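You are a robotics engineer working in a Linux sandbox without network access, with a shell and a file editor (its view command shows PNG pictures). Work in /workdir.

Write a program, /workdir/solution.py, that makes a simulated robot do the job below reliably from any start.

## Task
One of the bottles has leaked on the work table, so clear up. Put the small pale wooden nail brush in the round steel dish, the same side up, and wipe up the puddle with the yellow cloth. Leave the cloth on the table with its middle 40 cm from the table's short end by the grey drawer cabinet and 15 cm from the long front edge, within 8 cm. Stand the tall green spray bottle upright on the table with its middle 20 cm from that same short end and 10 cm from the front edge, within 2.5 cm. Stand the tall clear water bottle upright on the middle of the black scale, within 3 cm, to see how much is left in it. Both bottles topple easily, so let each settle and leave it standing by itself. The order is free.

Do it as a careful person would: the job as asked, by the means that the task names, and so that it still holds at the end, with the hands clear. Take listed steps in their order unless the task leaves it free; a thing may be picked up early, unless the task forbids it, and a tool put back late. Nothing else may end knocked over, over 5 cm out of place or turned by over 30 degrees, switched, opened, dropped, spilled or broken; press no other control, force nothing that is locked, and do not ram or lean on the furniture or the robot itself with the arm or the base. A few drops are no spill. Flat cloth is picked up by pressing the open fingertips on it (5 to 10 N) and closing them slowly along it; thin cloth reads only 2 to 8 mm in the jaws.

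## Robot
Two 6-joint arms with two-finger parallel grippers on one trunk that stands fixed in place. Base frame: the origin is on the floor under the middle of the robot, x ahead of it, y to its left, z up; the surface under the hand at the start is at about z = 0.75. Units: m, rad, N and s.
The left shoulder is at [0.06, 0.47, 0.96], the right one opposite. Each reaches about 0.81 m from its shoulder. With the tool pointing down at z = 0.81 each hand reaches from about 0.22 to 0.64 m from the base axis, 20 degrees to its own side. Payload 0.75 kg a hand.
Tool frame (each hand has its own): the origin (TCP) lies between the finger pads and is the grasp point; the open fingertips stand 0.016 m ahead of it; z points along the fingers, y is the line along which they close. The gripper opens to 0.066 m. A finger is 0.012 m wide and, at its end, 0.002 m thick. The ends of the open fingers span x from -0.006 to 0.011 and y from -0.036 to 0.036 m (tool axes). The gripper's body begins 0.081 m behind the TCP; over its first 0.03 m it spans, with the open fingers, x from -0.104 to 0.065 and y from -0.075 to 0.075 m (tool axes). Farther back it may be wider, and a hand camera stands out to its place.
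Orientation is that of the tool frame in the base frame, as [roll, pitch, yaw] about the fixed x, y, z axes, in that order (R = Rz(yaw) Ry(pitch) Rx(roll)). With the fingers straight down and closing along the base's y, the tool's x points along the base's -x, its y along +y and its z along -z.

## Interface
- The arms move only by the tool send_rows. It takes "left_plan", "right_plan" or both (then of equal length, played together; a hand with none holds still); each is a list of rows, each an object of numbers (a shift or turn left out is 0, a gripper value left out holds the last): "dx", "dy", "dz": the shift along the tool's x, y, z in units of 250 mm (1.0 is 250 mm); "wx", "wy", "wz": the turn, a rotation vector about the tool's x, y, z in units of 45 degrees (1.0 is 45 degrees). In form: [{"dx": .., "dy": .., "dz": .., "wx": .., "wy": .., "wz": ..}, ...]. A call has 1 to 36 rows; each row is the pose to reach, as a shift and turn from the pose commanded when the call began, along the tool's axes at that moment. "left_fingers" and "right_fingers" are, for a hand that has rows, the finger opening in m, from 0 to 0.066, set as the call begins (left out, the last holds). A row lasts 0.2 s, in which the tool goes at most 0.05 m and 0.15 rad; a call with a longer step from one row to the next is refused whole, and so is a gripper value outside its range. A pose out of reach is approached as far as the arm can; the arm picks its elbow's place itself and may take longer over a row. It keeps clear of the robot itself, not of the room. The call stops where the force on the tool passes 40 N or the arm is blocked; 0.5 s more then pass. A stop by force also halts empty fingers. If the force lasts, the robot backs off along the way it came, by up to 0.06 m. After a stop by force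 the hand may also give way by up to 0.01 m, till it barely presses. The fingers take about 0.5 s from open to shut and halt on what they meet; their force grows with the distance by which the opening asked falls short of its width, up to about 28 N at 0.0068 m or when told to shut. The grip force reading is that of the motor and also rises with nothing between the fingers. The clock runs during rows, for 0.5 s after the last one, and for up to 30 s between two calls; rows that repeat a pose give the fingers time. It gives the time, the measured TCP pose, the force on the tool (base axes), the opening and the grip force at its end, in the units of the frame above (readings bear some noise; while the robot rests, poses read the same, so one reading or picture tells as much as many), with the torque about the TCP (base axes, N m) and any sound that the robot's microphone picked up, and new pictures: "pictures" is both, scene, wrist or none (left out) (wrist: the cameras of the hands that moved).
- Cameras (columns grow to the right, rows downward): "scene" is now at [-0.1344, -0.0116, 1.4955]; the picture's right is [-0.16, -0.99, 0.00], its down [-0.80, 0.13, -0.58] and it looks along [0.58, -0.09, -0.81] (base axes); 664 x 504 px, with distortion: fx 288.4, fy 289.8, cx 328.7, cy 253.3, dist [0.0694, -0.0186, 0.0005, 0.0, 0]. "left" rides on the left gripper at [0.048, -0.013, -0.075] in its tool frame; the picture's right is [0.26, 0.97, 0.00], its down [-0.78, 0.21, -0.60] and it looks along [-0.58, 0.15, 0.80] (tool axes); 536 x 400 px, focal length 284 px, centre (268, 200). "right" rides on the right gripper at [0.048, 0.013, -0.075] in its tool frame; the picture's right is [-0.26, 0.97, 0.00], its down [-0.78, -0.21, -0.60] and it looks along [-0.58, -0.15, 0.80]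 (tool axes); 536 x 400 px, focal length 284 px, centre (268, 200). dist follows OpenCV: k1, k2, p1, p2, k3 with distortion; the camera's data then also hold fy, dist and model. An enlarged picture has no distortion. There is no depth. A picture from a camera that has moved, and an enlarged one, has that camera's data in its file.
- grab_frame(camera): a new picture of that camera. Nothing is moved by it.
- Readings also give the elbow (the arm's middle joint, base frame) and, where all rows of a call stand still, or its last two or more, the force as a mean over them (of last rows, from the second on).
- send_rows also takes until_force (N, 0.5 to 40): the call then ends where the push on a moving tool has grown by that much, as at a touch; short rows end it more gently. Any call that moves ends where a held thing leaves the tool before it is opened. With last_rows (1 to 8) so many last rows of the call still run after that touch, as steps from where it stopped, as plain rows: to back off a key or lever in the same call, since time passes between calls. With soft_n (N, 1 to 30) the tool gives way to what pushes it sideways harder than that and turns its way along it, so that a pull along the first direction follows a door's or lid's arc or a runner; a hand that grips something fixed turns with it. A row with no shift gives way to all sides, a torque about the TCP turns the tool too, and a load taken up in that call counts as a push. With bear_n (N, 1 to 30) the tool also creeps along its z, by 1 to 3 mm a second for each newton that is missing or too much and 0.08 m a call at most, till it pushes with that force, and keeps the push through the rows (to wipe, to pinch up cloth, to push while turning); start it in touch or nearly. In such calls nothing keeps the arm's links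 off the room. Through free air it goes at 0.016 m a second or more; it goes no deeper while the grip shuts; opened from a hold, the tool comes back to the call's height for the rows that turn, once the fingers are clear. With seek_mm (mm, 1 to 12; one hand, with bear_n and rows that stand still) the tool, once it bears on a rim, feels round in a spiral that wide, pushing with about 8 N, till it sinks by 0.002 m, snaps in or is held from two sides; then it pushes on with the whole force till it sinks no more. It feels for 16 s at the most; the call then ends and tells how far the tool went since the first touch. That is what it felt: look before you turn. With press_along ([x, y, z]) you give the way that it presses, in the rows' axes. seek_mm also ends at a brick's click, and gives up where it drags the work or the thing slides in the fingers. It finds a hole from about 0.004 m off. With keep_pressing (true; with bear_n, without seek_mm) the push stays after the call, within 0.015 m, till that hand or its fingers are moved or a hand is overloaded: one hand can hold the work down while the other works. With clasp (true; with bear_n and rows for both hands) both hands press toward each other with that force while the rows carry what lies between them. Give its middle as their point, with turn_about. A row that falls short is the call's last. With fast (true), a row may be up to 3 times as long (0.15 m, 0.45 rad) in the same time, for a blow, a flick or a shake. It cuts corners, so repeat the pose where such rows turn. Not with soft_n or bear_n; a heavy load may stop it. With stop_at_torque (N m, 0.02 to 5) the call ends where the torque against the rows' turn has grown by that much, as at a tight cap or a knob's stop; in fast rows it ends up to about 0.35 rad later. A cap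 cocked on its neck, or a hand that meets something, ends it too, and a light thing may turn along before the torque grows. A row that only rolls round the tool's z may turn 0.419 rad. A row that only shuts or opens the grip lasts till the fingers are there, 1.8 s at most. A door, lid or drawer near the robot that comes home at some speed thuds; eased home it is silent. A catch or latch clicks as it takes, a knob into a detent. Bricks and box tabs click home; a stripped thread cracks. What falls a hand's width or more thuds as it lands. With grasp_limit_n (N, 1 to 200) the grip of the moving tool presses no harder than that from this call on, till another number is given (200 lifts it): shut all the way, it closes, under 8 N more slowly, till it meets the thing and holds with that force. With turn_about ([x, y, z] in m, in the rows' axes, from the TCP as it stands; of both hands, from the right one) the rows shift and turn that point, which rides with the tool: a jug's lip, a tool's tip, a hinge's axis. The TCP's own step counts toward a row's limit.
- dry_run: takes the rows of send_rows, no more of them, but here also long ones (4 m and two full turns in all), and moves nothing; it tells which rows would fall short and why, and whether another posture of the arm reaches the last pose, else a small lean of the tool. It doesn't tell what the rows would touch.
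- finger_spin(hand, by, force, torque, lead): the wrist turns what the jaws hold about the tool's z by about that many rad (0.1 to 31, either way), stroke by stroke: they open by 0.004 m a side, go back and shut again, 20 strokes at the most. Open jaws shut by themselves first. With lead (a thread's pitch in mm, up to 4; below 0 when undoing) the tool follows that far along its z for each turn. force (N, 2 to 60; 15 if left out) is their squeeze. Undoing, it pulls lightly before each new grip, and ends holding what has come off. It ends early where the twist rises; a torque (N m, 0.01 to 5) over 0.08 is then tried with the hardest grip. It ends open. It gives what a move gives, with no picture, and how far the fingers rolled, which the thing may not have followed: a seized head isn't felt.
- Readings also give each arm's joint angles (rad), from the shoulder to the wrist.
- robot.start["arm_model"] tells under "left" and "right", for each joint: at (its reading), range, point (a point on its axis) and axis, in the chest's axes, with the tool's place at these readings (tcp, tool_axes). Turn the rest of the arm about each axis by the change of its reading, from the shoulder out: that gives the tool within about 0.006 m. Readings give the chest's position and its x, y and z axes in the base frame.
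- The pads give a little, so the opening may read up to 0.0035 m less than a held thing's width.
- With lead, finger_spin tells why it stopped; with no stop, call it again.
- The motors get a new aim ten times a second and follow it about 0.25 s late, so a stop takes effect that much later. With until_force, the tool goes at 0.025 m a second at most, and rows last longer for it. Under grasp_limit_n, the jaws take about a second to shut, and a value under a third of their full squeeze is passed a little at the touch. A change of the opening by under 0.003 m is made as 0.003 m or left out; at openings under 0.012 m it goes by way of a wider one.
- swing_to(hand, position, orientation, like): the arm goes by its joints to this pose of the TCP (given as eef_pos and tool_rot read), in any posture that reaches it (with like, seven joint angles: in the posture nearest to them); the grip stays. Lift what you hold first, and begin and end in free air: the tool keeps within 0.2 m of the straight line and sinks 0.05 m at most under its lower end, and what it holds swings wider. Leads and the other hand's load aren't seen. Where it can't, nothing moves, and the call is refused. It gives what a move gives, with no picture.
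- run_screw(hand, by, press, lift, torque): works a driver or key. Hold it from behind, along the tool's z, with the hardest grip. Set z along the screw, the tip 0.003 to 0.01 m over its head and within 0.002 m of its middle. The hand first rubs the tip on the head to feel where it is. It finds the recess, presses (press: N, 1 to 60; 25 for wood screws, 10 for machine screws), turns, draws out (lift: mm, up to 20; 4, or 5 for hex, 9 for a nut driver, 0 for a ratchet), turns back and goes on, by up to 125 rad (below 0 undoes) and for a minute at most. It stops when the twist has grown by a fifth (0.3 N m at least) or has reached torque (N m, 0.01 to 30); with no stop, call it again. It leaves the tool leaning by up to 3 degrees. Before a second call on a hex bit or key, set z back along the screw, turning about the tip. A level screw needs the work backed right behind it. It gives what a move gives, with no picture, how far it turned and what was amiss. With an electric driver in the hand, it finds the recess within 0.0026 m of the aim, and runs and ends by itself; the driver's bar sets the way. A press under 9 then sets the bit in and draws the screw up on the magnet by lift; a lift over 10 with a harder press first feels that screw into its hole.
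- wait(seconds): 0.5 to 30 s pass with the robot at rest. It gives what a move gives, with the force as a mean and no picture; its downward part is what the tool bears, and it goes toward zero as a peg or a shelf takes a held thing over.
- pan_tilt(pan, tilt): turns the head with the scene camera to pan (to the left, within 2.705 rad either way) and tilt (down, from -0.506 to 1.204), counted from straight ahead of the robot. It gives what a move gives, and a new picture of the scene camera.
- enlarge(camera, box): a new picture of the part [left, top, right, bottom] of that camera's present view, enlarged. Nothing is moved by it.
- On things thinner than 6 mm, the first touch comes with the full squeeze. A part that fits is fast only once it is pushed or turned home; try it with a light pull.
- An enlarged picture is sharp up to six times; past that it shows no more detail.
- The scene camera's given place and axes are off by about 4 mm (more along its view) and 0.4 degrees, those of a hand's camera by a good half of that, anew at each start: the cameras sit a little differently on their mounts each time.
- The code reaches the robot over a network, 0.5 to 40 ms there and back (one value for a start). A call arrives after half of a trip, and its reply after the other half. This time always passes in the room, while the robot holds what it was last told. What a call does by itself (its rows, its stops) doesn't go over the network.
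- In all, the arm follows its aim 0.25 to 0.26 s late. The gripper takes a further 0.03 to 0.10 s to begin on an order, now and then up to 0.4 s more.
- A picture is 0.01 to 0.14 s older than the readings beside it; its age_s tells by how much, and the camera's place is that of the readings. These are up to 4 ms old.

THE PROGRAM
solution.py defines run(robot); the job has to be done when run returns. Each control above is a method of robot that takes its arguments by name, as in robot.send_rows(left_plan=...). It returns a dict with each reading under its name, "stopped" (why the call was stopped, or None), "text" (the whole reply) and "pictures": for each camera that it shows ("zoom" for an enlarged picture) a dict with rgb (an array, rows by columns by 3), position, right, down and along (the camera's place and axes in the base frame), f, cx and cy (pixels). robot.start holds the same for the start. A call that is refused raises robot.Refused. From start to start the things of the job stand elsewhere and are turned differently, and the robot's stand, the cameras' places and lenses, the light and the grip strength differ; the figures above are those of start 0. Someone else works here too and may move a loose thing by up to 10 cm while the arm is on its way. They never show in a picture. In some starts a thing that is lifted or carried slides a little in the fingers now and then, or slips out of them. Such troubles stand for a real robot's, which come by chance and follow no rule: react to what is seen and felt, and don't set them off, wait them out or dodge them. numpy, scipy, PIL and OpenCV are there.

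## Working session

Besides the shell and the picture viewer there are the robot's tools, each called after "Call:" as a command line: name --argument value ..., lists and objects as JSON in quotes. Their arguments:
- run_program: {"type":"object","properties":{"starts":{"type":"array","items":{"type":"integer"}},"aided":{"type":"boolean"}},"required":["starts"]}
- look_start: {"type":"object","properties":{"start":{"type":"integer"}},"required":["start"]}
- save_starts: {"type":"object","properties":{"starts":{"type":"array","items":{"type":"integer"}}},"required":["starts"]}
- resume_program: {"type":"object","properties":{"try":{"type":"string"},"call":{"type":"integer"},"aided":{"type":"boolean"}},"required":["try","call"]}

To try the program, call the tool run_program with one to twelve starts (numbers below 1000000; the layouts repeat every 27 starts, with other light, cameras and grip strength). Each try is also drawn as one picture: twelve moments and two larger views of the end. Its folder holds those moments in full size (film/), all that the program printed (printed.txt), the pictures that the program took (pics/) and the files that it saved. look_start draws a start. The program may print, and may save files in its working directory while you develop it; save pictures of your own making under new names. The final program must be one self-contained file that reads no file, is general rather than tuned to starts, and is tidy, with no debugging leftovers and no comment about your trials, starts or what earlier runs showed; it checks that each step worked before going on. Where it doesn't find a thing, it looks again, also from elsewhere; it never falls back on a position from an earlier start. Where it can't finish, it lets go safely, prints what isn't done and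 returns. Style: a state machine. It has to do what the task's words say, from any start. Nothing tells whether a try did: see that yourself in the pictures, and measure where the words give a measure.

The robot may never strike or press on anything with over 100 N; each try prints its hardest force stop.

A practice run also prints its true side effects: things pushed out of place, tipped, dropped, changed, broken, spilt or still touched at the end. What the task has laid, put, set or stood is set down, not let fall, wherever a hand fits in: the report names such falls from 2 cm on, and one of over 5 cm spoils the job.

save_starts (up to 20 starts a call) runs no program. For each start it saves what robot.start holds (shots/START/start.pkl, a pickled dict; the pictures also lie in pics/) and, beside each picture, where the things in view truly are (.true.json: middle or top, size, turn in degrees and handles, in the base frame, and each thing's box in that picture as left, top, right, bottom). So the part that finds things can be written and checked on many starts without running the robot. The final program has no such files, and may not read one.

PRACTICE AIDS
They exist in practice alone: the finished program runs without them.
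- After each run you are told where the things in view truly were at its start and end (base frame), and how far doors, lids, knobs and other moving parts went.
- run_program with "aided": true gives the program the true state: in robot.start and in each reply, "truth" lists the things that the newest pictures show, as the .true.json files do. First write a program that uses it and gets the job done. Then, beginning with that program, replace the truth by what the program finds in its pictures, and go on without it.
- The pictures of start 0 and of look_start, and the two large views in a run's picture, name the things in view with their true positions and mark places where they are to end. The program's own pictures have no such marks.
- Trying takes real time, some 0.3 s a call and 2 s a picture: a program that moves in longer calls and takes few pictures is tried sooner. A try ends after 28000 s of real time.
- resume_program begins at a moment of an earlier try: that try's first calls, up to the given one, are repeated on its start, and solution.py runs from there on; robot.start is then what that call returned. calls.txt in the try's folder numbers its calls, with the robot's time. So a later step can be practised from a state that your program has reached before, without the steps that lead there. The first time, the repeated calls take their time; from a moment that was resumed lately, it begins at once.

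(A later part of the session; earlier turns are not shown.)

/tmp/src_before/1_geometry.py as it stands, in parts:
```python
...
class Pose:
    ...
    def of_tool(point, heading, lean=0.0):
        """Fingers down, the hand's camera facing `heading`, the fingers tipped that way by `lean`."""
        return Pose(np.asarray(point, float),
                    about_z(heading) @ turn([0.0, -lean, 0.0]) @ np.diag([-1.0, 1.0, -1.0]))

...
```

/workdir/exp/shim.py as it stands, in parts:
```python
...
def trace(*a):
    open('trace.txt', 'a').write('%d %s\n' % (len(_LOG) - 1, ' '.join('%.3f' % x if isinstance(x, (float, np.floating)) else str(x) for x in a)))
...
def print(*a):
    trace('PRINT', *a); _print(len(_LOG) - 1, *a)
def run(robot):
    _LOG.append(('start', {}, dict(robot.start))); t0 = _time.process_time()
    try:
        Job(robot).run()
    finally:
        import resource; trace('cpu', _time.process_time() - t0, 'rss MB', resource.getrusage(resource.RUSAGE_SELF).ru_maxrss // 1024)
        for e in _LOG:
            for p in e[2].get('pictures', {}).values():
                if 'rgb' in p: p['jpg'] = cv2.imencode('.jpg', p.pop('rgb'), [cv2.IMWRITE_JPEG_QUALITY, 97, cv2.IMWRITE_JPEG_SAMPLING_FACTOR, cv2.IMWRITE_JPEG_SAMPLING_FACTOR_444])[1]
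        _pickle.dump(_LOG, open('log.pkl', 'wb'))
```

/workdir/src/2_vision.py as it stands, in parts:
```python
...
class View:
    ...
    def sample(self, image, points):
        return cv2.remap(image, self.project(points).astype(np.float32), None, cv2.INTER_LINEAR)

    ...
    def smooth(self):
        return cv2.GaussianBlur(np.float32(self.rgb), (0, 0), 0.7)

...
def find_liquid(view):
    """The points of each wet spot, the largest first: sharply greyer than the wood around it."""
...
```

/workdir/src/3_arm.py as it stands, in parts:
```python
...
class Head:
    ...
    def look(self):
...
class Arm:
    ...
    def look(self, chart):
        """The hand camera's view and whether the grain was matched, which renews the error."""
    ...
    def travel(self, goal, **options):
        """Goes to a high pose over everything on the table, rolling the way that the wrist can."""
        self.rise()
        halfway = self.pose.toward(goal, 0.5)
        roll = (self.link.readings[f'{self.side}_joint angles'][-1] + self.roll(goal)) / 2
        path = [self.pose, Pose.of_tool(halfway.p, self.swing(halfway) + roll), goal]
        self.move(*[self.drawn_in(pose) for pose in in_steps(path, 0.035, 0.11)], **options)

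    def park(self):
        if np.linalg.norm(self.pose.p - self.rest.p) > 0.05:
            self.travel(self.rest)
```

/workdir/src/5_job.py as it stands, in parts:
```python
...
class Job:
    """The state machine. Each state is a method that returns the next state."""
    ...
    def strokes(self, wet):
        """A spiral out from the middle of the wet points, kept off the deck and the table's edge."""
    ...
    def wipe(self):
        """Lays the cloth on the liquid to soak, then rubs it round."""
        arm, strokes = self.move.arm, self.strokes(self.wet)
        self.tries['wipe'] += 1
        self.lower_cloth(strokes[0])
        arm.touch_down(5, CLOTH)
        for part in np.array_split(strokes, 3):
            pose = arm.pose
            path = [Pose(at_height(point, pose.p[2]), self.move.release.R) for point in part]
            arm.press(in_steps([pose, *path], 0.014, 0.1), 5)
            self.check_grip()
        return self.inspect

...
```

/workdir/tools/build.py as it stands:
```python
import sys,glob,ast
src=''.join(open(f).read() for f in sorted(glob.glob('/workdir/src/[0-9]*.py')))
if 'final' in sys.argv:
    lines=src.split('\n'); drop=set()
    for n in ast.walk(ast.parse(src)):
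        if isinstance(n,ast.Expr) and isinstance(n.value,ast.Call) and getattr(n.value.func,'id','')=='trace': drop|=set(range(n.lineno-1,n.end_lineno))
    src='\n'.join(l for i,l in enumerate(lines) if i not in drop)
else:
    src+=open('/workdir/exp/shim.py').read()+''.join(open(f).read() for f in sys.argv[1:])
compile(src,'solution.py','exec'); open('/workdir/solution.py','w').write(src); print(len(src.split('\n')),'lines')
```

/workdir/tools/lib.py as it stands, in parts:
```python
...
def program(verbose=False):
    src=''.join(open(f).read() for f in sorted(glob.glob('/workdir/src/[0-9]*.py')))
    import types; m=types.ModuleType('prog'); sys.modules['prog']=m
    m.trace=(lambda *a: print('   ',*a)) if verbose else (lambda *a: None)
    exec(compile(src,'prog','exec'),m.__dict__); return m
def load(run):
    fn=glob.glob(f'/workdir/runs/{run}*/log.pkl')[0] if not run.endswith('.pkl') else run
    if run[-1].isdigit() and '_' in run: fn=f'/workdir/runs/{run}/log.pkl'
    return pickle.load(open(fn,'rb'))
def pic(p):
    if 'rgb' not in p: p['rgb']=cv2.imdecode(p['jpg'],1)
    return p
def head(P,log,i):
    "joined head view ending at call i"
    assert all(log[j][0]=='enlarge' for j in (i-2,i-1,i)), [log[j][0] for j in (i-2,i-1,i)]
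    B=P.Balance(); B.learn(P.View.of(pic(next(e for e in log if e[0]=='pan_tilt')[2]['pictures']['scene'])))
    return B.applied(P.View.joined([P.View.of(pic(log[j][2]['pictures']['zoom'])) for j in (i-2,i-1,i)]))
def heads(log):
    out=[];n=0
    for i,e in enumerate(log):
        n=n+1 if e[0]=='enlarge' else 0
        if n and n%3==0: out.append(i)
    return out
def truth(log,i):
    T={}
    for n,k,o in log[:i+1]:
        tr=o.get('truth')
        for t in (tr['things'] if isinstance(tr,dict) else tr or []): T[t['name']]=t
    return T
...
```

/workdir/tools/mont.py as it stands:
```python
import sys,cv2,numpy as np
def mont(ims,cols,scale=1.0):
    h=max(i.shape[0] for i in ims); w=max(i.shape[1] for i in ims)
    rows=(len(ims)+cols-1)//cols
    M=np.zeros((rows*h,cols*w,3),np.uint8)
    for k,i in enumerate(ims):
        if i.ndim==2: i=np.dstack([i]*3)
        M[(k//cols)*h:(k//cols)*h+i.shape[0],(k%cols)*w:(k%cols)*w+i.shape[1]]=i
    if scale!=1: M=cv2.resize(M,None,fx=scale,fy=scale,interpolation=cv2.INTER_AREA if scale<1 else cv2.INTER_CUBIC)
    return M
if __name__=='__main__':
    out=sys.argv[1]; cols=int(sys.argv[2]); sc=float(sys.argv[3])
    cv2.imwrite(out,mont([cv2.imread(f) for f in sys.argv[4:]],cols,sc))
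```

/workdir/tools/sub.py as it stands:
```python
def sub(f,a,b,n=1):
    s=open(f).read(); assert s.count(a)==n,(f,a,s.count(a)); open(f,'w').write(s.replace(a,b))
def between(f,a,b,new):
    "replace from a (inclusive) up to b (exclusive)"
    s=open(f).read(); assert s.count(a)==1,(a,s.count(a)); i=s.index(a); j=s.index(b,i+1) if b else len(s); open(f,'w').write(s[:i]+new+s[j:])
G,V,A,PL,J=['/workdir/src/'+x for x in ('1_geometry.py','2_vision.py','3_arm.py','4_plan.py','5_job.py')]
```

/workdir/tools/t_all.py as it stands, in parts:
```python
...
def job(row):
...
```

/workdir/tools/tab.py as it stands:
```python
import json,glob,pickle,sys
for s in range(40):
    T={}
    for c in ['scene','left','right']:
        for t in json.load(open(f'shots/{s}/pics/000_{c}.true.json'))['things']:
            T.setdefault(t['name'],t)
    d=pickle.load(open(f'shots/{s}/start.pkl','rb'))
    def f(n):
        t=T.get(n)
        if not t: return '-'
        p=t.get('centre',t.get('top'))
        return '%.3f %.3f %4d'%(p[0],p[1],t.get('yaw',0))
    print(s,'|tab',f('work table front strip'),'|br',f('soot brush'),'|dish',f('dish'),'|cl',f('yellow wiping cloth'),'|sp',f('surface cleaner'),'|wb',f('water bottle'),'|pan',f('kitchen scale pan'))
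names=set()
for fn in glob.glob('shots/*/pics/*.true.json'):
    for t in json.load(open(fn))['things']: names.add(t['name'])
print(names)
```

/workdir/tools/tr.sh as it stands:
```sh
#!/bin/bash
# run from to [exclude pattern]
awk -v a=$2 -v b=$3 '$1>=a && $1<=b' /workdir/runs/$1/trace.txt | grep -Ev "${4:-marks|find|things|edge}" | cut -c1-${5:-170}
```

View /workdir/v/a.png

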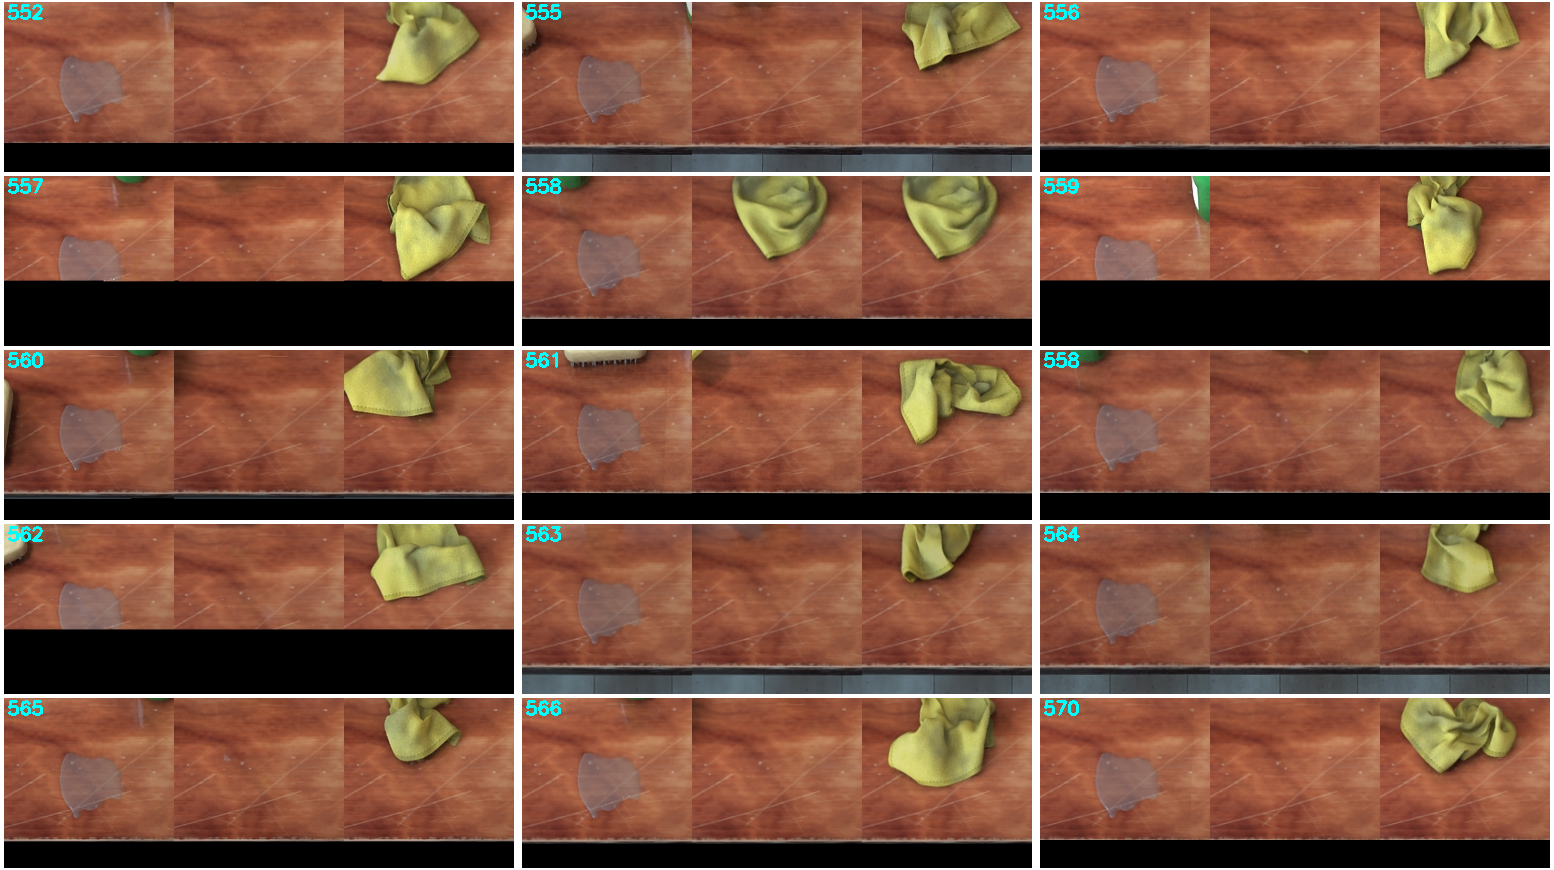

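```bash
cd /workdir && cat > tools/puddle_zoom.py <<'E'
import sys,os; sys.path.insert(0,'/workdir/tools')
from lib import *
P=program(); ims=[]
for run in sys.argv[1:]:
    log=load(run); hs=heads(log)
    ins=[int(l.split()[0]) for l in open(f'runs/{run}/trace.txt') if l.split()[1]=='wet']
    H=[head(P,log,i) for i in (hs[0],ins[-1])]
    c=P.find_liquid(H[0])[0].mean(axis=0)
    g=c+np.stack(np.meshgrid(np.linspace(.07,-.07,380),np.linspace(.07,-.07,380),[0],indexing='ij'),-1)[:,:,0]
    for h in H: ims.append(h.sample(h.rgb,g)[...,::-1].copy())
    gr=[h.sample(h.smooth[...,2]/(h.smooth[...,0]+1),g) for h in H]
    for x in gr: ims.append(cv2.applyColorMap(np.uint8(np.clip((x-0.2)*400,0,255)),cv2.COLORMAP_TURBO))
cv2.imwrite('v/a.png',mont(ims,4,1.0))
E
python tools/puddle_zoom.py 024_start565 024_start562; grep -h " wet " runs/02[0-4]*/trace.txt | cut -d' ' -f2- | sort | uniq -c | sort -rn | head
```

```text
     38 wet []
      1 wet [(232, array([0.3225, 0.0512, 0.75  ]))]
      1 wet [(204, array([0.3718, 0.0988, 0.75  ]))]
      1 wet [(184, array([0.2729, 0.0086, 0.75  ]))]
      1 wet [(176, array([0.3233, 0.0566, 0.75  ]))]
      1 wet [(101, array([0.3338, 0.1094, 0.75  ]))]
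```

View /workdir/v/a.png

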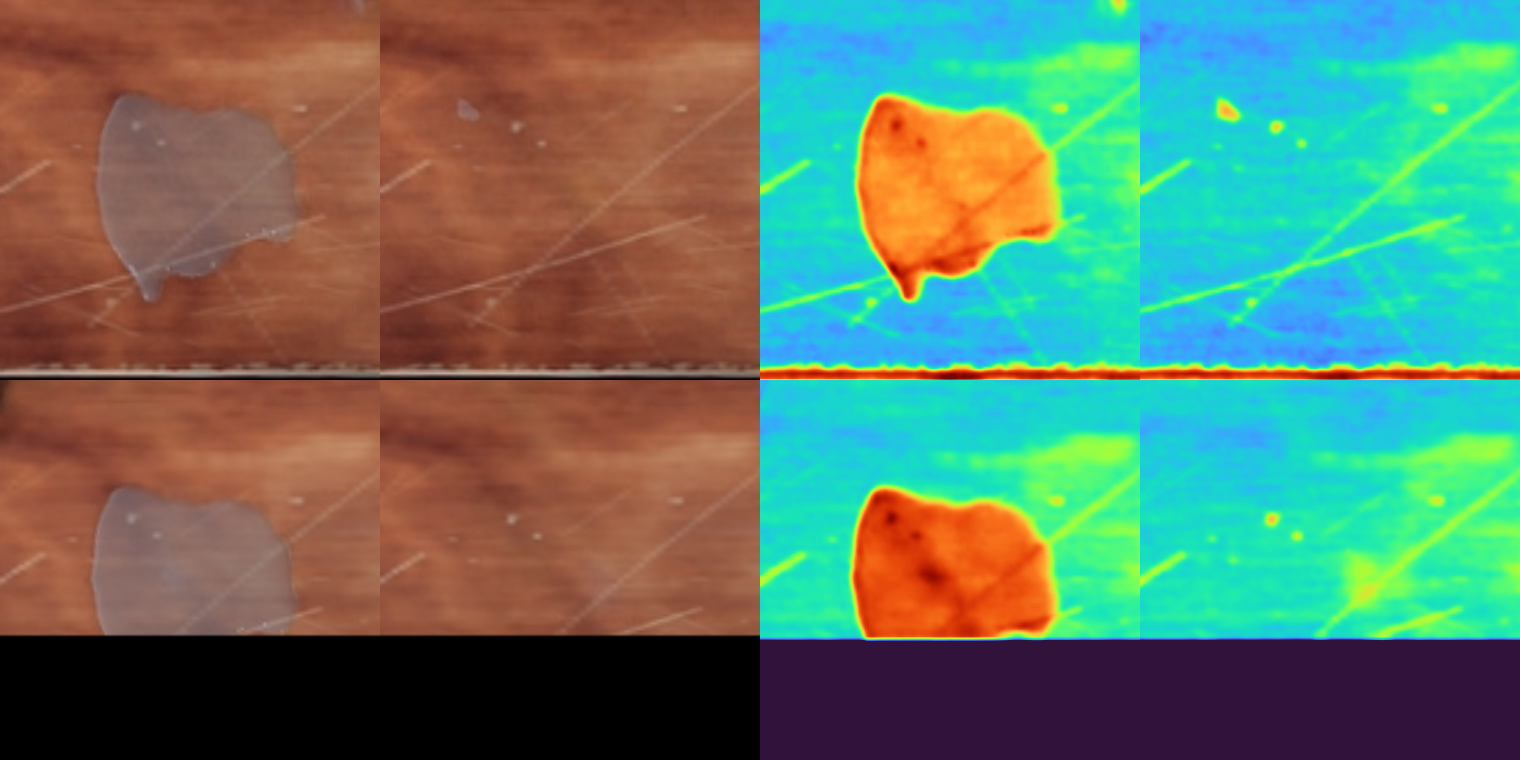

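```bash
cd /workdir && ls runs/024_start562/film; python -c "
from PIL import Image
im=Image.open('runs/024_start562/film.png'); print(im.size)"
```

```text
00_0s.png
01_15s.png
02_40s.png
03_58s.png
04_75s.png
05_93s.png
06_119s.png
07_141s.png
08_168s.png
09_200s.png
10_253s.png
11_288s.png
(1280, 1000)
```

View /workdir/runs/024_start562/film.png

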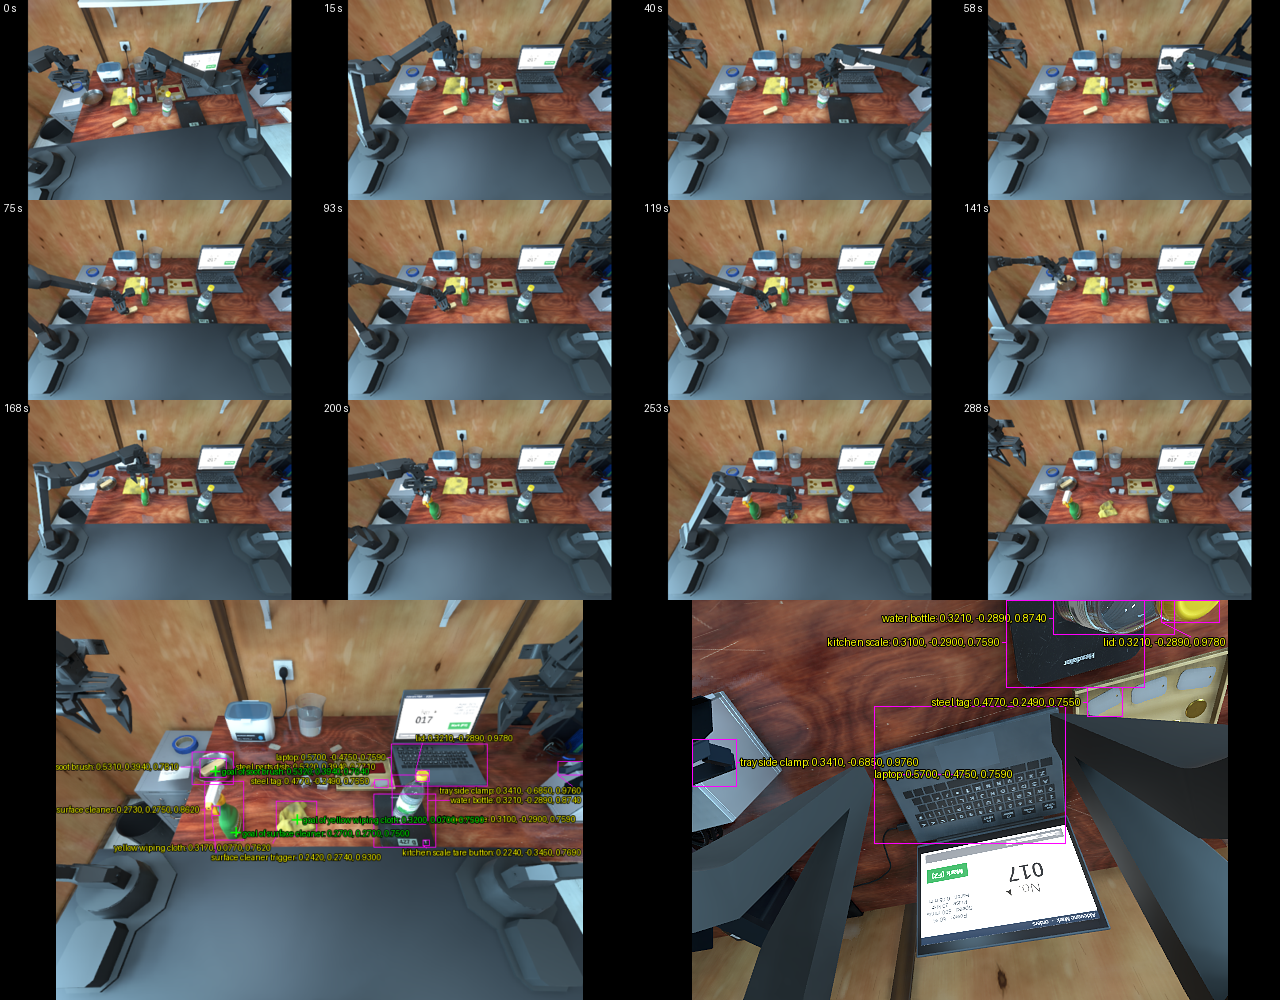

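```bash
cd /workdir && python - <<'E'
import sys; sys.path.insert(0,'tools')
from sub import *
sub(J,'''"""Lays the cloth on the liquid to soak, then rubs it round."""''','''"""Lays the cloth on the liquid to soak, then rubs it round, out from the middle and back."""''')
sub(J,"for part in np.array_split(strokes, 3):","for part in np.array_split(np.vstack([strokes, strokes[::-1]]), 6):")
sub('exp/shim.py',"""        Job(robot).run()
""","""        job = Job(robot); job.run()
        if job.puddle is not None:
            m = job.puddle.mean(axis=0); arm = job.arms['left']
            arm.travel(Pose.of_tool([m[0] + 0.01, m[1] + 0.09, 1.06], -1.4)); v, ok = arm.look(job.chart)
            g = m + np.stack(np.meshgrid(np.linspace(.08, -.08, 240), np.linspace(.08, -.08, 240), [0], indexing='ij'), -1)[:, :, 0]
            cv2.imwrite('strip.png', v.sample(v.rgb, g)[..., ::-1]); trace('strip', ok, [(len(s), s.mean(axis=0)) for s in find_liquid(v)], m)
            arm.park()
""")
E
python tools/build.py; cat > tools/score.py <<'E'
# final true errors of dev runs, from their logs
import sys,os; sys.path.insert(0,'/workdir/tools')
from lib import *
for run in sorted(r for r in os.listdir('/workdir/runs') if r[:3] in sys.argv[1:]):
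    log=load(run); T0=truth(log,12); T=truth(log,len(log)); d=np.array(T0['water bottle']['centre'][:2])-[0.39,-0.18]
    e=lambda n,g:1e3*np.linalg.norm(np.array(T[n]['centre'][:2])-g)
    print(run,'stand',d.round(2),'spray %.0f water %.0f cloth %.0f brush %.0f z %.3f'%(e('surface cleaner',d+[.32,.22]),e('water bottle',d+[.378,-.34]),e('yellow wiping cloth',d+[.37,.02]),e('soot brush',T['dish']['top'][:2]),T['soot brush']['centre'][2]),'tilts',[T[n].get('tilt') for n in ('surface cleaner','water bottle','soot brush')])
E
python tools/score.py 020 021 022 023 024 | awk '{print $0}' | sed 's/_start/ /' | grep -- "\[-0.05" 
```

```text
1519 lines
020 343 stand [-0.05  0.1 ] spray 9 water 18 cloth 16 brush 15 z 0.781 tilts [0, 0, 0]
023 557 stand [-0.05  0.05] spray 8 water 5 cloth 14 brush 4 z 0.781 tilts [0, 0, 0]
023 559 stand [-0.05  0.1 ] spray 5 water 4 cloth 26 brush 5 z 0.781 tilts [0, 0, 0]
024 562 stand [-0.05  0.05] spray 6 water 7 cloth 8 brush 1 z 0.781 tilts [0, 0, 0]
```

```bash
cd /workdir && python - <<'E'
import sys; sys.path.insert(0,'tools')
from t_all import *
for r in rows: print(r.split()[0],(job(r).table.corner[:2]-[0.22,0.42]).round(2),end='; ')
E
```

```text
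0 [0. 0.]; 1 [0.05 0.1 ]; 2 [0.05 0.05]; 3 [0. 0.]; 4 [0.   0.05]; 5 [0.05 0.1 ]; 6 [0.  0.1]; 7 [0.   0.05]; 8 [0. 0.]; 9 [0.   0.05]; 10 [0.05 0.05]; 11 [0.   0.05]; 12 [0.   0.05]; 13 [0.05 0.1 ]; 14 [0.05 0.1 ]; 15 [0.05 0.05]; 16 [0. 0.]; 17 [-0.05  0.05]; 18 [0.   0.05]; 19 [-0.05  0.1 ]; 20 [0.  0.1]; 21 [0. 0.]; 22 [-0.05  0.05]; 23 [0.05 0.05]; 24 [0.05 0.05]; 25 [0.   0.05]; 26 [0.  0.1]; 
```

Call:
run_program --starts '[584,586,589,582,567,568,569]' --aided true

```text
start 584: the program ran to its end; ended at 279 s after 282 calls; force stops 0; side effects: none; picture: runs/025_start584/film.png
truly, at the start (base frame, m): soot brush middle [0.289, 0.212, 0.767], turned 165.0 degrees; dish top [0.508, 0.397, 0.764], turned -150.0 degrees; yellow wiping cloth middle [0.548, 0.178, 0.751], its own corners [[0.459, 0.271, 0.751], [0.454, 0.094, 0.752], [0.631, 0.087, 0.751], [0.637, 0.264, 0.751]], 100% lying open; work table front strip top [0.3, -0.09, 0.75], turned -90.0 degrees; surface cleaner middle [0.369, 0.018, 0.862], turned 0.0 degrees; water bottle middle [0.34, -0.13, 0.856], turned -90.0 degrees; kitchen scale pan top [0.328, -0.29, 0.768], turned -90.0 degrees; lid middle [0.34, -0.13, 0.96], turned -90.0 degrees; surface cleaner trigger middle [0.338, 0.018, 0.93], turned to -0.0 degrees (shut 0.0, open 20.0); aluminium block middle [0.472, -0.025, 0.76], turned -101.0 degrees; steel parts dish middle [0.508, 0.397, 0.771], turned -150.0 degrees; steel tag middle [0.477, -0.117, 0.755], turned -99.0 degrees; aluminium block middle [0.484, 0.043, 0.76], turned -63.0 degrees; steel tag middle [0.477, -0.183, 0.755], turned -84.0 degrees; kitchen scale middle [0.31, -0.29, 0.759], turned -90.0 degrees; brass disc middle [0.527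, -0.107, 0.755], turned -90.0 degrees
truly, at the end (base frame, m): soot brush middle [0.506, 0.406, 0.781], turned 166.0 degrees; dish top [0.508, 0.397, 0.764], turned -150.0 degrees; yellow wiping cloth middle [0.304, 0.068, 0.759], its own corners [[0.219, 0.124, 0.751], [0.302, 0.005, 0.764], [0.346, 0.005, 0.751], [0.295, 0.11, 0.751]], 49% lying open; work table front strip top [0.3, -0.09, 0.75], turned -90.0 degrees; surface cleaner middle [0.28, 0.272, 0.862], turned 0.0 degrees; water bottle middle [0.325, -0.292, 0.874], turned -92.0 degrees; kitchen scale pan top [0.328, -0.29, 0.768], turned -90.0 degrees; lid middle [0.325, -0.292, 0.978], turned -92.0 degrees; surface cleaner trigger middle [0.25, 0.272, 0.93], turned to -0.0 degrees (shut 0.0, open 20.0); tray side clamp middle [0.34, -0.685, 0.976], slid to 0.0 (shut 0.0, open 0.064); kitchen scale tare button middle [0.224, -0.345, 0.769], slid to -0.0 (shut 0.0, open 0.002); steel parts dish middle [0.508, 0.397, 0.771], turned -150.0 degrees; kitchen scale middle [0.31, -0.29, 0.759], turned -90.0 degrees; laptop middle [0.57, -0.475, 0.759], turned -90.0 degrees
truly, parts that move: surface cleaner trigger turns from 0 (shut) to 20 (open) degrees: -0 at the start, -0 to -0 on the way, -0 at the end; tray side clamp slides from 0 (shut) to 64 (open) mm: 0 at the start, 0 to 0 on the way, 0 at the end; kitchen scale tare button slides from 0 (shut) to 2 (open) mm: -0 at the start, -0 to -0 on the way, -0 at the end; bath start button slides from 0 (shut) to 2 (open) mm: -0 at the start, -0 to -0 on the way, -0 at the end; bath lid turns from 0 (shut) to 100 (open) degrees: -0 at the start, -0 to -0 on the way, -0 at the end; top drawer slides from 0 (shut) to 315 (open) mm: 0 at the start, 0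 to 0 on the way, 0 at the end
279 The job is done.

start 586: the program ran to its end; ended at 294 s after 291 calls; force stops 0; side effects: none; picture: runs/025_start586/film.png
truly, at the start (base frame, m): soot brush middle [0.29, 0.292, 0.767], turned -74.0 degrees; dish top [0.444, 0.451, 0.764], turned 163.0 degrees; yellow wiping cloth middle [0.548, 0.228, 0.751], its own corners [[0.459, 0.321, 0.751], [0.454, 0.144, 0.752], [0.631, 0.137, 0.751], [0.637, 0.314, 0.751]], 100% lying open; work table front strip top [0.3, -0.04, 0.75], turned -90.0 degrees; surface cleaner middle [0.321, 0.011, 0.863], turned 0.0 degrees; water bottle middle [0.34, -0.08, 0.856], turned -90.0 degrees; kitchen scale pan top [0.328, -0.24, 0.768], turned -90.0 degrees; surface cleaner trigger middle [0.291, 0.011, 0.93], turned to -0.0 degrees (shut 0.0, open 20.0); lid middle [0.34, -0.08, 0.96], turned -90.0 degrees; aluminium block middle [0.472, 0.025, 0.76], turned -101.0 degrees; steel tag middle [0.477, -0.067, 0.755], turned -99.0 degrees; aluminium block middle [0.484, 0.093, 0.76], turned -63.0 degrees; brass disc middle [0.527, -0.057, 0.755], turned -90.0 degrees; steel tag middle [0.477, -0.133, 0.755], turned -84.0 degrees; steel parts dish middle [0.444, 0.451, 0.771], turned 163.0 degrees; brass disc middle [0.553, -0.087, 0.755], turned -90.0 degrees
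truly, at the end (base frame, m): soot brush middle [0.45, 0.443, 0.781], turned -38.0 degrees; yellow wiping cloth middle [0.307, 0.141, 0.761], its own corners [[0.261, 0.148, 0.755], [0.284, 0.132, 0.751], [0.364, 0.094, 0.751], [0.287, 0.165, 0.751]], 35% lying open; work table front strip top [0.3, -0.04, 0.75], turned -90.0 degrees; surface cleaner middle [0.278, 0.323, 0.862], turned -1.0 degrees; water bottle middle [0.327, -0.242, 0.874], turned -89.0 degrees; kitchen scale pan top [0.328, -0.24, 0.768], turned -90.0 degrees; surface cleaner trigger middle [0.247, 0.323, 0.93], turned to -0.0 degrees (shut 0.0, open 20.0); tray side clamp middle [0.34, -0.635, 0.976], slid to 0.0 (shut 0.0, open 0.064); lid middle [0.327, -0.242, 0.978], turned -89.0 degrees; steel parts dish middle [0.444, 0.451, 0.771], turned 163.0 degrees; kitchen scale tare button middle [0.224, -0.295, 0.769], slid to -0.0 (shut 0.0, open 0.002); kitchen scale middle [0.31, -0.24, 0.759], turned -90.0 degrees; laptop tray middle [0.382, -0.838, 0.985], turned to -0.0 degrees (shut 0.0, open 40.0); laptop middle [0.57, -0.425, 0.759], turned -90.0 degrees
truly, parts that move: surface cleaner trigger turns from 0 (shut) to 20 (open) degrees: -0 at the start, -0 to -0 on the way, -0 at the end; tray side clamp slides from 0 (shut) to 64 (open) mm: 0 at the start, 0 to 0 on the way, 0 at the end; kitchen scale tare button slides from 0 (shut) to 2 (open) mm: -0 at the start, -0 to -0 on the way, -0 at the end; laptop tray turns from 0 (shut) to 40 (open) degrees: -0 at the start, -0 to -0 on the way, -0 at the end; laptop lid turns from 0 (shut) to 120 (open) degrees: 106 at the start, 106 to 106 on the way, 106 at the end; bath start button slides from 0 (shut) to 2 (open) mm: -0 at the start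, -0 to -0 on the way, -0 at the end; bath lid turns from 0 (shut) to 100 (open) degrees: -0 at the start, -0 to -0 on the way, -0 at the end
288 The job is done.

start 589: the program ran to its end; ended at 286 s after 275 calls; force stops 0; side effects: none; picture: runs/025_start589/film.png
truly, at the start (base frame, m): soot brush middle [0.299, 0.185, 0.767], turned 116.0 degrees; dish top [0.532, 0.394, 0.764], turned -154.0 degrees; yellow wiping cloth middle [0.548, 0.178, 0.751], its own corners [[0.459, 0.271, 0.751], [0.454, 0.094, 0.752], [0.631, 0.087, 0.751], [0.637, 0.264, 0.751]], 100% lying open; work table front strip top [0.3, -0.09, 0.75], turned -90.0 degrees; surface cleaner middle [0.381, 0.091, 0.862], turned 0.0 degrees; water bottle middle [0.34, -0.13, 0.856], turned -90.0 degrees; kitchen scale pan top [0.328, -0.29, 0.768], turned -90.0 degrees; lid middle [0.34, -0.13, 0.96], turned -90.0 degrees; surface cleaner trigger middle [0.35, 0.091, 0.93], turned to -0.0 degrees (shut 0.0, open 20.0); aluminium block middle [0.472, -0.025, 0.76], turned -101.0 degrees; aluminium block middle [0.484, 0.043, 0.76], turned -63.0 degrees; steel tag middle [0.477, -0.117, 0.755], turned -99.0 degrees; brass disc middle [0.527, -0.107, 0.755], turned -90.0 degrees; steel tag middle [0.477, -0.183, 0.755], turned -84.0 degrees; brass disc middle [0.553, -0.137, 0.755], turned -90.0 degrees; tray of blanks middle [0.525, -0.185, 0.757], turned -90.0 degrees
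truly, at the end (base frame, m): soot brush middle [0.533, 0.395, 0.781], turned 135.0 degrees; dish top [0.532, 0.394, 0.764], turned -154.0 degrees; yellow wiping cloth middle [0.311, 0.068, 0.761], its own corners [[0.24, 0.068, 0.751], [0.289, 0.029, 0.751], [0.396, 0.046, 0.752], [0.289, 0.116, 0.751]], 42% lying open; work table front strip top [0.3, -0.09, 0.75], turned -90.0 degrees; surface cleaner middle [0.27, 0.271, 0.862], turned 2.0 degrees; water bottle middle [0.324, -0.297, 0.874], turned -91.0 degrees; kitchen scale pan top [0.328, -0.29, 0.768], turned -90.0 degrees; lid middle [0.324, -0.297, 0.978], turned -91.0 degrees; surface cleaner trigger middle [0.239, 0.27, 0.93], turned to -0.0 degrees (shut 0.0, open 20.0); tray side clamp middle [0.34, -0.685, 0.976], slid to 0.0 (shut 0.0, open 0.064); kitchen scale tare button middle [0.224, -0.345, 0.769], slid to -0.0 (shut 0.0, open 0.002); kitchen scale middle [0.31, -0.29, 0.759], turned -90.0 degrees; steel parts dish middle [0.532, 0.394, 0.771], turned -154.0 degrees; laptop middle [0.57, -0.475, 0.759], turned -90.0 degrees; steel tag middle [0.477, -0.249, 0.755], turned -73.0 degrees
truly, parts that move: surface cleaner trigger turns from 0 (shut) to 20 (open) degrees: -0 at the start, -0 to -0 on the way, -0 at the end; tray side clamp slides from 0 (shut) to 64 (open) mm: 0 at the start, 0 to 0 on the way, 0 at the end; kitchen scale tare button slides from 0 (shut) to 2 (open) mm: -0 at the start, -0 to -0 on the way, -0 at the end; bath start button slides from 0 (shut) to 2 (open) mm: -0 at the start, -0 to -0 on the way, -0 at the end; bath lid turns from 0 (shut) to 100 (open) degrees: -0 at the start, -0 to -0 on the way, -0 at the end
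272 The job is done.

start 582: the program ran to its end; ended at 330 s after 338 calls; force stops 0; side effects: none; picture: runs/025_start582/film.png
truly, at the start (base frame, m): soot brush middle [0.414, 0.188, 0.767], turned 39.0 degrees; dish top [0.625, 0.382, 0.764], turned -121.0 degrees; yellow wiping cloth middle [0.648, 0.178, 0.751], its own corners [[0.559, 0.271, 0.751], [0.554, 0.094, 0.752], [0.731, 0.087, 0.751], [0.737, 0.264, 0.751]], 100% lying open; work table front strip top [0.4, -0.09, 0.75], turned -90.0 degrees; surface cleaner middle [0.436, -0.046, 0.862], turned 0.0 degrees; water bottle middle [0.44, -0.13, 0.856], turned -90.0 degrees; kitchen scale pan top [0.428, -0.29, 0.768], turned -90.0 degrees; surface cleaner trigger middle [0.405, -0.046, 0.93], turned to -0.0 degrees (shut 0.0, open 20.0); lid middle [0.44, -0.13, 0.96], turned -90.0 degrees; kitchen scale middle [0.41, -0.29, 0.759], turned -90.0 degrees; aluminium block middle [0.572, -0.025, 0.76], turned -101.0 degrees; steel tag middle [0.577, -0.117, 0.755], turned -99.0 degrees; kitchen scale tare button middle [0.324, -0.345, 0.769], slid to -0.0 (shut 0.0, open 0.002); aluminium block middle [0.584, 0.043, 0.76], turned -63.0 degrees; steel tag middle [0.577, -0.249, 0.755], turned -73.0 degrees; brass disc middle [0.627, -0.107, 0.755], turned -90.0 degrees
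truly, at the end (base frame, m): soot brush middle [0.622, 0.389, 0.781], turned 3.0 degrees; dish top [0.625, 0.382, 0.764], turned -121.0 degrees; yellow wiping cloth middle [0.417, 0.059, 0.76], its own corners [[0.393, 0.162, 0.751], [0.395, 0.085, 0.751], [0.397, 0.0, 0.751], [0.456, 0.072, 0.751]], 41% lying open; work table front strip top [0.4, -0.09, 0.75], turned -90.0 degrees; surface cleaner middle [0.371, 0.273, 0.862], turned 104.0 degrees; water bottle middle [0.423, -0.298, 0.874], turned -107.0 degrees; kitchen scale pan top [0.428, -0.29, 0.768], turned -90.0 degrees; lid middle [0.423, -0.298, 0.978], turned -107.0 degrees; surface cleaner trigger middle [0.378, 0.244, 0.93], turned to -0.0 degrees (shut 0.0, open 20.0); tray side clamp middle [0.441, -0.685, 0.976], slid to 0.0 (shut 0.0, open 0.064); kitchen scale tare button middle [0.324, -0.345, 0.769], slid to -0.0 (shut 0.0, open 0.002); kitchen scale middle [0.41, -0.29, 0.759], turned -90.0 degrees
truly, parts that move: surface cleaner trigger turns from 0 (shut) to 20 (open) degrees: -0 at the start, -0 to -0 on the way, -0 at the end; kitchen scale tare button slides from 0 (shut) to 2 (open) mm: -0 at the start, -0 to -0 on the way, -0 at the end; tray side clamp slides from 0 (shut) to 64 (open) mm: 0 at the start, 0 to 0 on the way, 0 at the end; bath start button slides from 0 (shut) to 2 (open) mm: -0 at the start, -0 to -0 on the way, -0 at the end; bath lid turns from 0 (shut) to 100 (open) degrees: -0 at the start, -0 to -0 on the way, -0 at the end
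335 The job is done.

start 567: the program ran to its end; ended at 327 s after 326 calls; force stops 0; side effects: none; picture: runs/025_start567/film.png
truly, at the start (base frame, m): soot brush middle [0.438, 0.143, 0.767], turned 25.0 degrees; dish top [0.614, 0.338, 0.764], turned 39.0 degrees; yellow wiping cloth middle [0.598, 0.128, 0.751], its own corners [[0.509, 0.221, 0.751], [0.504, 0.044, 0.752], [0.681, 0.037, 0.751], [0.687, 0.214, 0.751]], 100% lying open; work table front strip top [0.35, -0.14, 0.75], turned -90.0 degrees; surface cleaner middle [0.37, -0.065, 0.862], turned 0.0 degrees; water bottle middle [0.39, -0.18, 0.856], turned -90.0 degrees; kitchen scale pan top [0.378, -0.34, 0.768], turned -90.0 degrees; surface cleaner trigger middle [0.339, -0.065, 0.93], turned to -0.0 degrees (shut 0.0, open 20.0); lid middle [0.39, -0.18, 0.96], turned -90.0 degrees; aluminium block middle [0.522, -0.075, 0.76], turned -101.0 degrees; kitchen scale middle [0.36, -0.34, 0.759], turned -90.0 degrees; steel tag middle [0.527, -0.167, 0.755], turned -99.0 degrees; aluminium block middle [0.534, -0.007, 0.76], turned -63.0 degrees; steel tag middle [0.527, -0.233, 0.755], turned -84.0 degrees; kitchen scale tare button middle [0.274, -0.395, 0.769], slid to -0.0 (shut 0.0, open 0.002); brass disc middle [0.577, -0.157, 0.755], turned -90.0 degrees
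truly, at the end (base frame, m): soot brush middle [0.614, 0.339, 0.781], turned 25.0 degrees; dish top [0.614, 0.338, 0.764], turned 39.0 degrees; yellow wiping cloth middle [0.371, 0.032, 0.763], its own corners [[0.391, 0.049, 0.751], [0.319, 0.011, 0.753], [0.408, -0.029, 0.753], [0.348, 0.046, 0.752]], 28% lying open; work table front strip top [0.35, -0.14, 0.75], turned -90.0 degrees; surface cleaner middle [0.324, 0.219, 0.862], turned 88.0 degrees; water bottle middle [0.369, -0.345, 0.874], turned -91.0 degrees; kitchen scale pan top [0.378, -0.34, 0.768], turned -90.0 degrees; lid middle [0.369, -0.345, 0.978], turned -91.0 degrees; tray side clamp middle [0.391, -0.735, 0.976], slid to 0.0 (shut 0.0, open 0.064); surface cleaner trigger middle [0.323, 0.189, 0.93], turned to -0.0 degrees (shut 0.0, open 20.0); kitchen scale tare button middle [0.274, -0.395, 0.769], slid to -0.0 (shut 0.0, open 0.002); kitchen scale middle [0.36, -0.34, 0.759], turned -90.0 degrees
truly, parts that move: surface cleaner trigger turns from 0 (shut) to 20 (open) degrees: -0 at the start, -0 to -0 on the way, -0 at the end; kitchen scale tare button slides from 0 (shut) to 2 (open) mm: -0 at the start, -0 to -0 on the way, -0 at the end; tray side clamp slides from 0 (shut) to 64 (open) mm: 0 at the start, 0 to 0 on the way, 0 at the end; bath start button slides from 0 (shut) to 2 (open) mm: -0 at the start, -0 to -0 on the way, -0 at the end; bath lid turns from 0 (shut) to 100 (open) degrees: -0 at the start, -0 to -0 on the way, -0 at the end
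323 The job is done.

start 568: the program ran to its end; ended at 442 s after 432 calls; force stops 0; side effects: none; picture: runs/025_start568/film.png
truly, at the start (base frame, m): soot brush middle [0.473, 0.116, 0.767], turned 73.0 degrees; dish top [0.646, 0.428, 0.764], turned 74.0 degrees; yellow wiping cloth middle [0.648, 0.228, 0.751], its own corners [[0.559, 0.321, 0.751], [0.554, 0.144, 0.752], [0.731, 0.137, 0.751], [0.737, 0.314, 0.751]], 100% lying open; surface cleaner middle [0.34, -0.049, 0.862], turned 0.0 degrees; water bottle middle [0.44, -0.08, 0.856], turned -90.0 degrees; kitchen scale pan top [0.428, -0.24, 0.768], turned -90.0 degrees; surface cleaner trigger middle [0.309, -0.049, 0.93], turned to -0.0 degrees (shut 0.0, open 20.0); lid middle [0.44, -0.08, 0.96], turned -90.0 degrees; kitchen scale middle [0.41, -0.24, 0.759], turned -90.0 degrees; kitchen scale tare button middle [0.324, -0.295, 0.769], slid to -0.0 (shut 0.0, open 0.002); steel parts dish middle [0.646, 0.428, 0.771], turned 74.0 degrees; aluminium block middle [0.584, 0.093, 0.76], turned -63.0 degrees; aluminium block middle [0.572, 0.025, 0.76], turned -101.0 degrees; steel tag middle [0.577, -0.067, 0.755], turned -99.0 degrees; steel tag middle [0.577, -0.133, 0.755], turned -84.0 degrees; steel tag middle [0.577, -0.199, 0.755], turned -73.0 degrees
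truly, at the end (base frame, m): soot brush middle [0.646, 0.429, 0.781], turned 128.0 degrees; dish top [0.646, 0.428, 0.764], turned 74.0 degrees; yellow wiping cloth middle [0.405, 0.119, 0.76], its own corners [[0.409, 0.145, 0.757], [0.349, 0.172, 0.751], [0.4, 0.089, 0.755], [0.462, 0.108, 0.752]], 28% lying open; work table front strip top [0.4, -0.04, 0.75], turned -90.0 degrees; surface cleaner middle [0.377, 0.325, 0.862], turned 2.0 degrees; water bottle middle [0.422, -0.249, 0.874], turned -33.0 degrees; kitchen scale pan top [0.428, -0.24, 0.768], turned -90.0 degrees; surface cleaner trigger middle [0.346, 0.324, 0.93], turned to -0.0 degrees (shut 0.0, open 20.0); lid middle [0.422, -0.249, 0.978], turned -33.0 degrees; tray side clamp middle [0.441, -0.635, 0.976], slid to 0.0 (shut 0.0, open 0.064); kitchen scale tare button middle [0.324, -0.295, 0.769], slid to -0.0 (shut 0.0, open 0.002); kitchen scale middle [0.41, -0.24, 0.759], turned -90.0 degrees; laptop tray middle [0.482, -0.838, 0.985], turned to -0.0 degrees (shut 0.0, open 40.0)
truly, parts that move: surface cleaner trigger turns from 0 (shut) to 20 (open) degrees: -0 at the start, -0 to -0 on the way, -0 at the end; kitchen scale tare button slides from 0 (shut) to 2 (open) mm: -0 at the start, -0 to -0 on the way, -0 at the end; laptop tray turns from 0 (shut) to 40 (open) degrees: -0 at the start, -0 to -0 on the way, -0 at the end; tray side clamp slides from 0 (shut) to 64 (open) mm: 0 at the start, 0 to 0 on the way, 0 at the end; bath start button slides from 0 (shut) to 2 (open) mm: -0 at the start, -0 to -0 on the way, -0 at the end; bath lid turns from 0 (shut) to 100 (open) degrees: -0 at the start, -0 to -0 on the way, -0 at the end
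23 grasp: the water bottle is no longer where it was
46 grasp: the water bottle is no longer where it was
65 grasp: the water bottle is no longer where it was
144 approach: the brush is no longer where it was
288 carry: the spray bottle has slid in the fingers
429 The job is done.

start 569: the program ran to its end; ended at 401 s after 410 calls; force stops 0; side effects: none; picture: runs/025_start569/film.png
truly, at the start (base frame, m): soot brush middle [0.442, 0.144, 0.767], turned 45.0 degrees; dish top [0.613, 0.396, 0.764], turned 34.0 degrees; yellow wiping cloth middle [0.648, 0.178, 0.751], its own corners [[0.559, 0.271, 0.751], [0.554, 0.094, 0.752], [0.731, 0.087, 0.751], [0.737, 0.264, 0.751]], 100% lying open; work table front strip top [0.4, -0.09, 0.75], turned -90.0 degrees; surface cleaner middle [0.439, -0.058, 0.862], turned 0.0 degrees; water bottle middle [0.44, -0.13, 0.856], turned -90.0 degrees; kitchen scale pan top [0.428, -0.29, 0.768], turned -90.0 degrees; surface cleaner trigger middle [0.409, -0.058, 0.93], turned to -0.0 degrees (shut 0.0, open 20.0); lid middle [0.44, -0.13, 0.96], turned -90.0 degrees; steel parts dish middle [0.613, 0.396, 0.771], turned 34.0 degrees; aluminium block middle [0.584, 0.043, 0.76], turned -63.0 degrees; kitchen scale middle [0.41, -0.29, 0.759], turned -90.0 degrees; kitchen scale tare button middle [0.324, -0.345, 0.769], slid to -0.0 (shut 0.0, open 0.002); aluminium block middle [0.572, -0.025, 0.76], turned -101.0 degrees; steel tag middle [0.577, -0.117, 0.755], turned -99.0 degrees
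truly, at the end (base frame, m): soot brush middle [0.617, 0.397, 0.781], turned 38.0 degrees; dish top [0.613, 0.396, 0.764], turned 34.0 degrees; yellow wiping cloth middle [0.406, 0.07, 0.761], its own corners [[0.367, 0.051, 0.766], [0.427, 0.044, 0.752], [0.43, 0.117, 0.754], [0.368, 0.118, 0.752]], 25% lying open; work table front strip top [0.4, -0.09, 0.75], turned -90.0 degrees; surface cleaner middle [0.377, 0.272, 0.862], turned 105.0 degrees; water bottle middle [0.422, -0.293, 0.874], turned -107.0 degrees; kitchen scale pan top [0.428, -0.29, 0.768], turned -90.0 degrees; lid middle [0.422, -0.293, 0.978], turned -107.0 degrees; surface cleaner trigger middle [0.385, 0.242, 0.93], turned to -0.0 degrees (shut 0.0, open 20.0); tray side clamp middle [0.44, -0.685, 0.976], slid to 0.0 (shut 0.0, open 0.064); kitchen scale tare button middle [0.324, -0.345, 0.769], slid to -0.0 (shut 0.0, open 0.002); kitchen scale middle [0.41, -0.29, 0.759], turned -90.0 degrees
truly, parts that move: surface cleaner trigger turns from 0 (shut) to 20 (open) degrees: -0 at the start, -0 to -0 on the way, -0 at the end; kitchen scale tare button slides from 0 (shut) to 2 (open) mm: -0 at the start, -0 to -0 on the way, -0 at the end; tray side clamp slides from 0 (shut) to 64 (open) mm: 0 at the start, 0 to 0 on the way, 0 at the end; bath start button slides from 0 (shut) to 2 (open) mm: -0 at the start, -0 to -0 on the way, -0 at the end; bath lid turns from 0 (shut) to 100 (open) degrees: -0 at the start, -0 to -0 on the way, -0 at the end
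78 approach: the brush is no longer where it was
273 carry: the spray bottle has slid in the fingers
407 The job is done.
```

```bash
cd /workdir; grep -H -E " strip | wet " runs/025*/trace.txt | cut -c10-170; tools/tr.sh 025_start568 10 90 "marks|find|edge|gains|uncovered|look |at |state|things" 140; python - <<'E'
import sys; sys.path.insert(0,'tools')
from lib import *
ims=[]
for f in sorted(glob.glob('runs/025*/strip.png')):
    im=cv2.imread(f); cv2.putText(im,f[14:17],(3,18),0,0.6,(255,255,0),2); ims.append(im)
log=load('025_start568'); 
row=[cv2.resize(pic(log[i][2]['pictures']['right'])['rgb'][...,::-1],(420,313)) for i in (23,46,65) if 'right' in log[i][2]['pictures']]
row+= [np.zeros_like(row[0])]*(4-len(row))
cv2.imwrite('v/a.png',np.vstack([np.hstack(ims),np.hstack(row)]))
E
```

```text
start567/trace.txt:310 wet []
start567/trace.txt:325 strip True [] [0.2844 0.011  0.75  ]
start568/trace.txt:416 wet []
start568/trace.txt:431 strip True [] [0.3378 0.1228 0.75  ]
start569/trace.txt:394 wet []
start569/trace.txt:409 strip True [] [0.3426 0.0701 0.75  ]
start582/trace.txt:322 wet []
start582/trace.txt:337 strip True [] [0.3427 0.0703 0.75  ]
start584/trace.txt:266 wet []
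start584/trace.txt:281 strip True [] [0.2468 0.0761 0.75  ]
start586/trace.txt:270 wet []
start586/trace.txt:290 strip True [] [0.247  0.1228 0.75  ]
start589/trace.txt:259 wet []
start589/trace.txt:274 strip True [] [0.2435 0.0717 0.75  ]
16 refit 0.488 [-0.1086  1.0253  0.    ] 0.000 1
20 refit 0.485 [-0.1271 -0.6614  0.    ] 0.000 1
23 last 0.140 [-0.46    3.2445  0.    ] 0.000 1
23 PRINT grasp: the water bottle is no longer where it was
31 move water bottle right [ 0.4382 -0.0771  0.955 ] 2.094 0.450 [ 0.4246 -0.2379  0.973 ] 1.194 2 1.073
38 refit 0.275 [-0.2118  0.2899  0.    ] 0.000 2
40 refit 0.335 [0. 0. 0.] 0.000 2
46 last 0.096 [0. 0. 0.] 0.000 2
46 PRINT grasp: the water bottle is no longer where it was
54 move water bottle right [ 0.4383 -0.0773  0.955 ] 2.094 0.550 [ 0.4244 -0.2379  0.973 ] 1.194 2 1.135
61 refit 0.247 [0. 0. 0.] 0.000 3
63 refit 0.261 [0. 0. 0.] 0.000 3
65 last 0.092 [0. 0. 0.] 0.000 3
65 PRINT grasp: the water bottle is no longer where it was
73 move water bottle right [ 0.4383 -0.0773  0.955 ] -1.047 0.300 [ 0.4244 -0.2379  0.973 ] -0.147 2 1.168
80 refit 0.874 [0. 0. 0.] 0.000 4
82 refit 0.874 [0. 0. 0.] 0.000 4
86 last 0.908 [0. 0. 0.] 0.000 4
90 TRUTH water bottle [ 0.439 -0.083  0.881] -90.000 1 [0.774, 0.989]
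```

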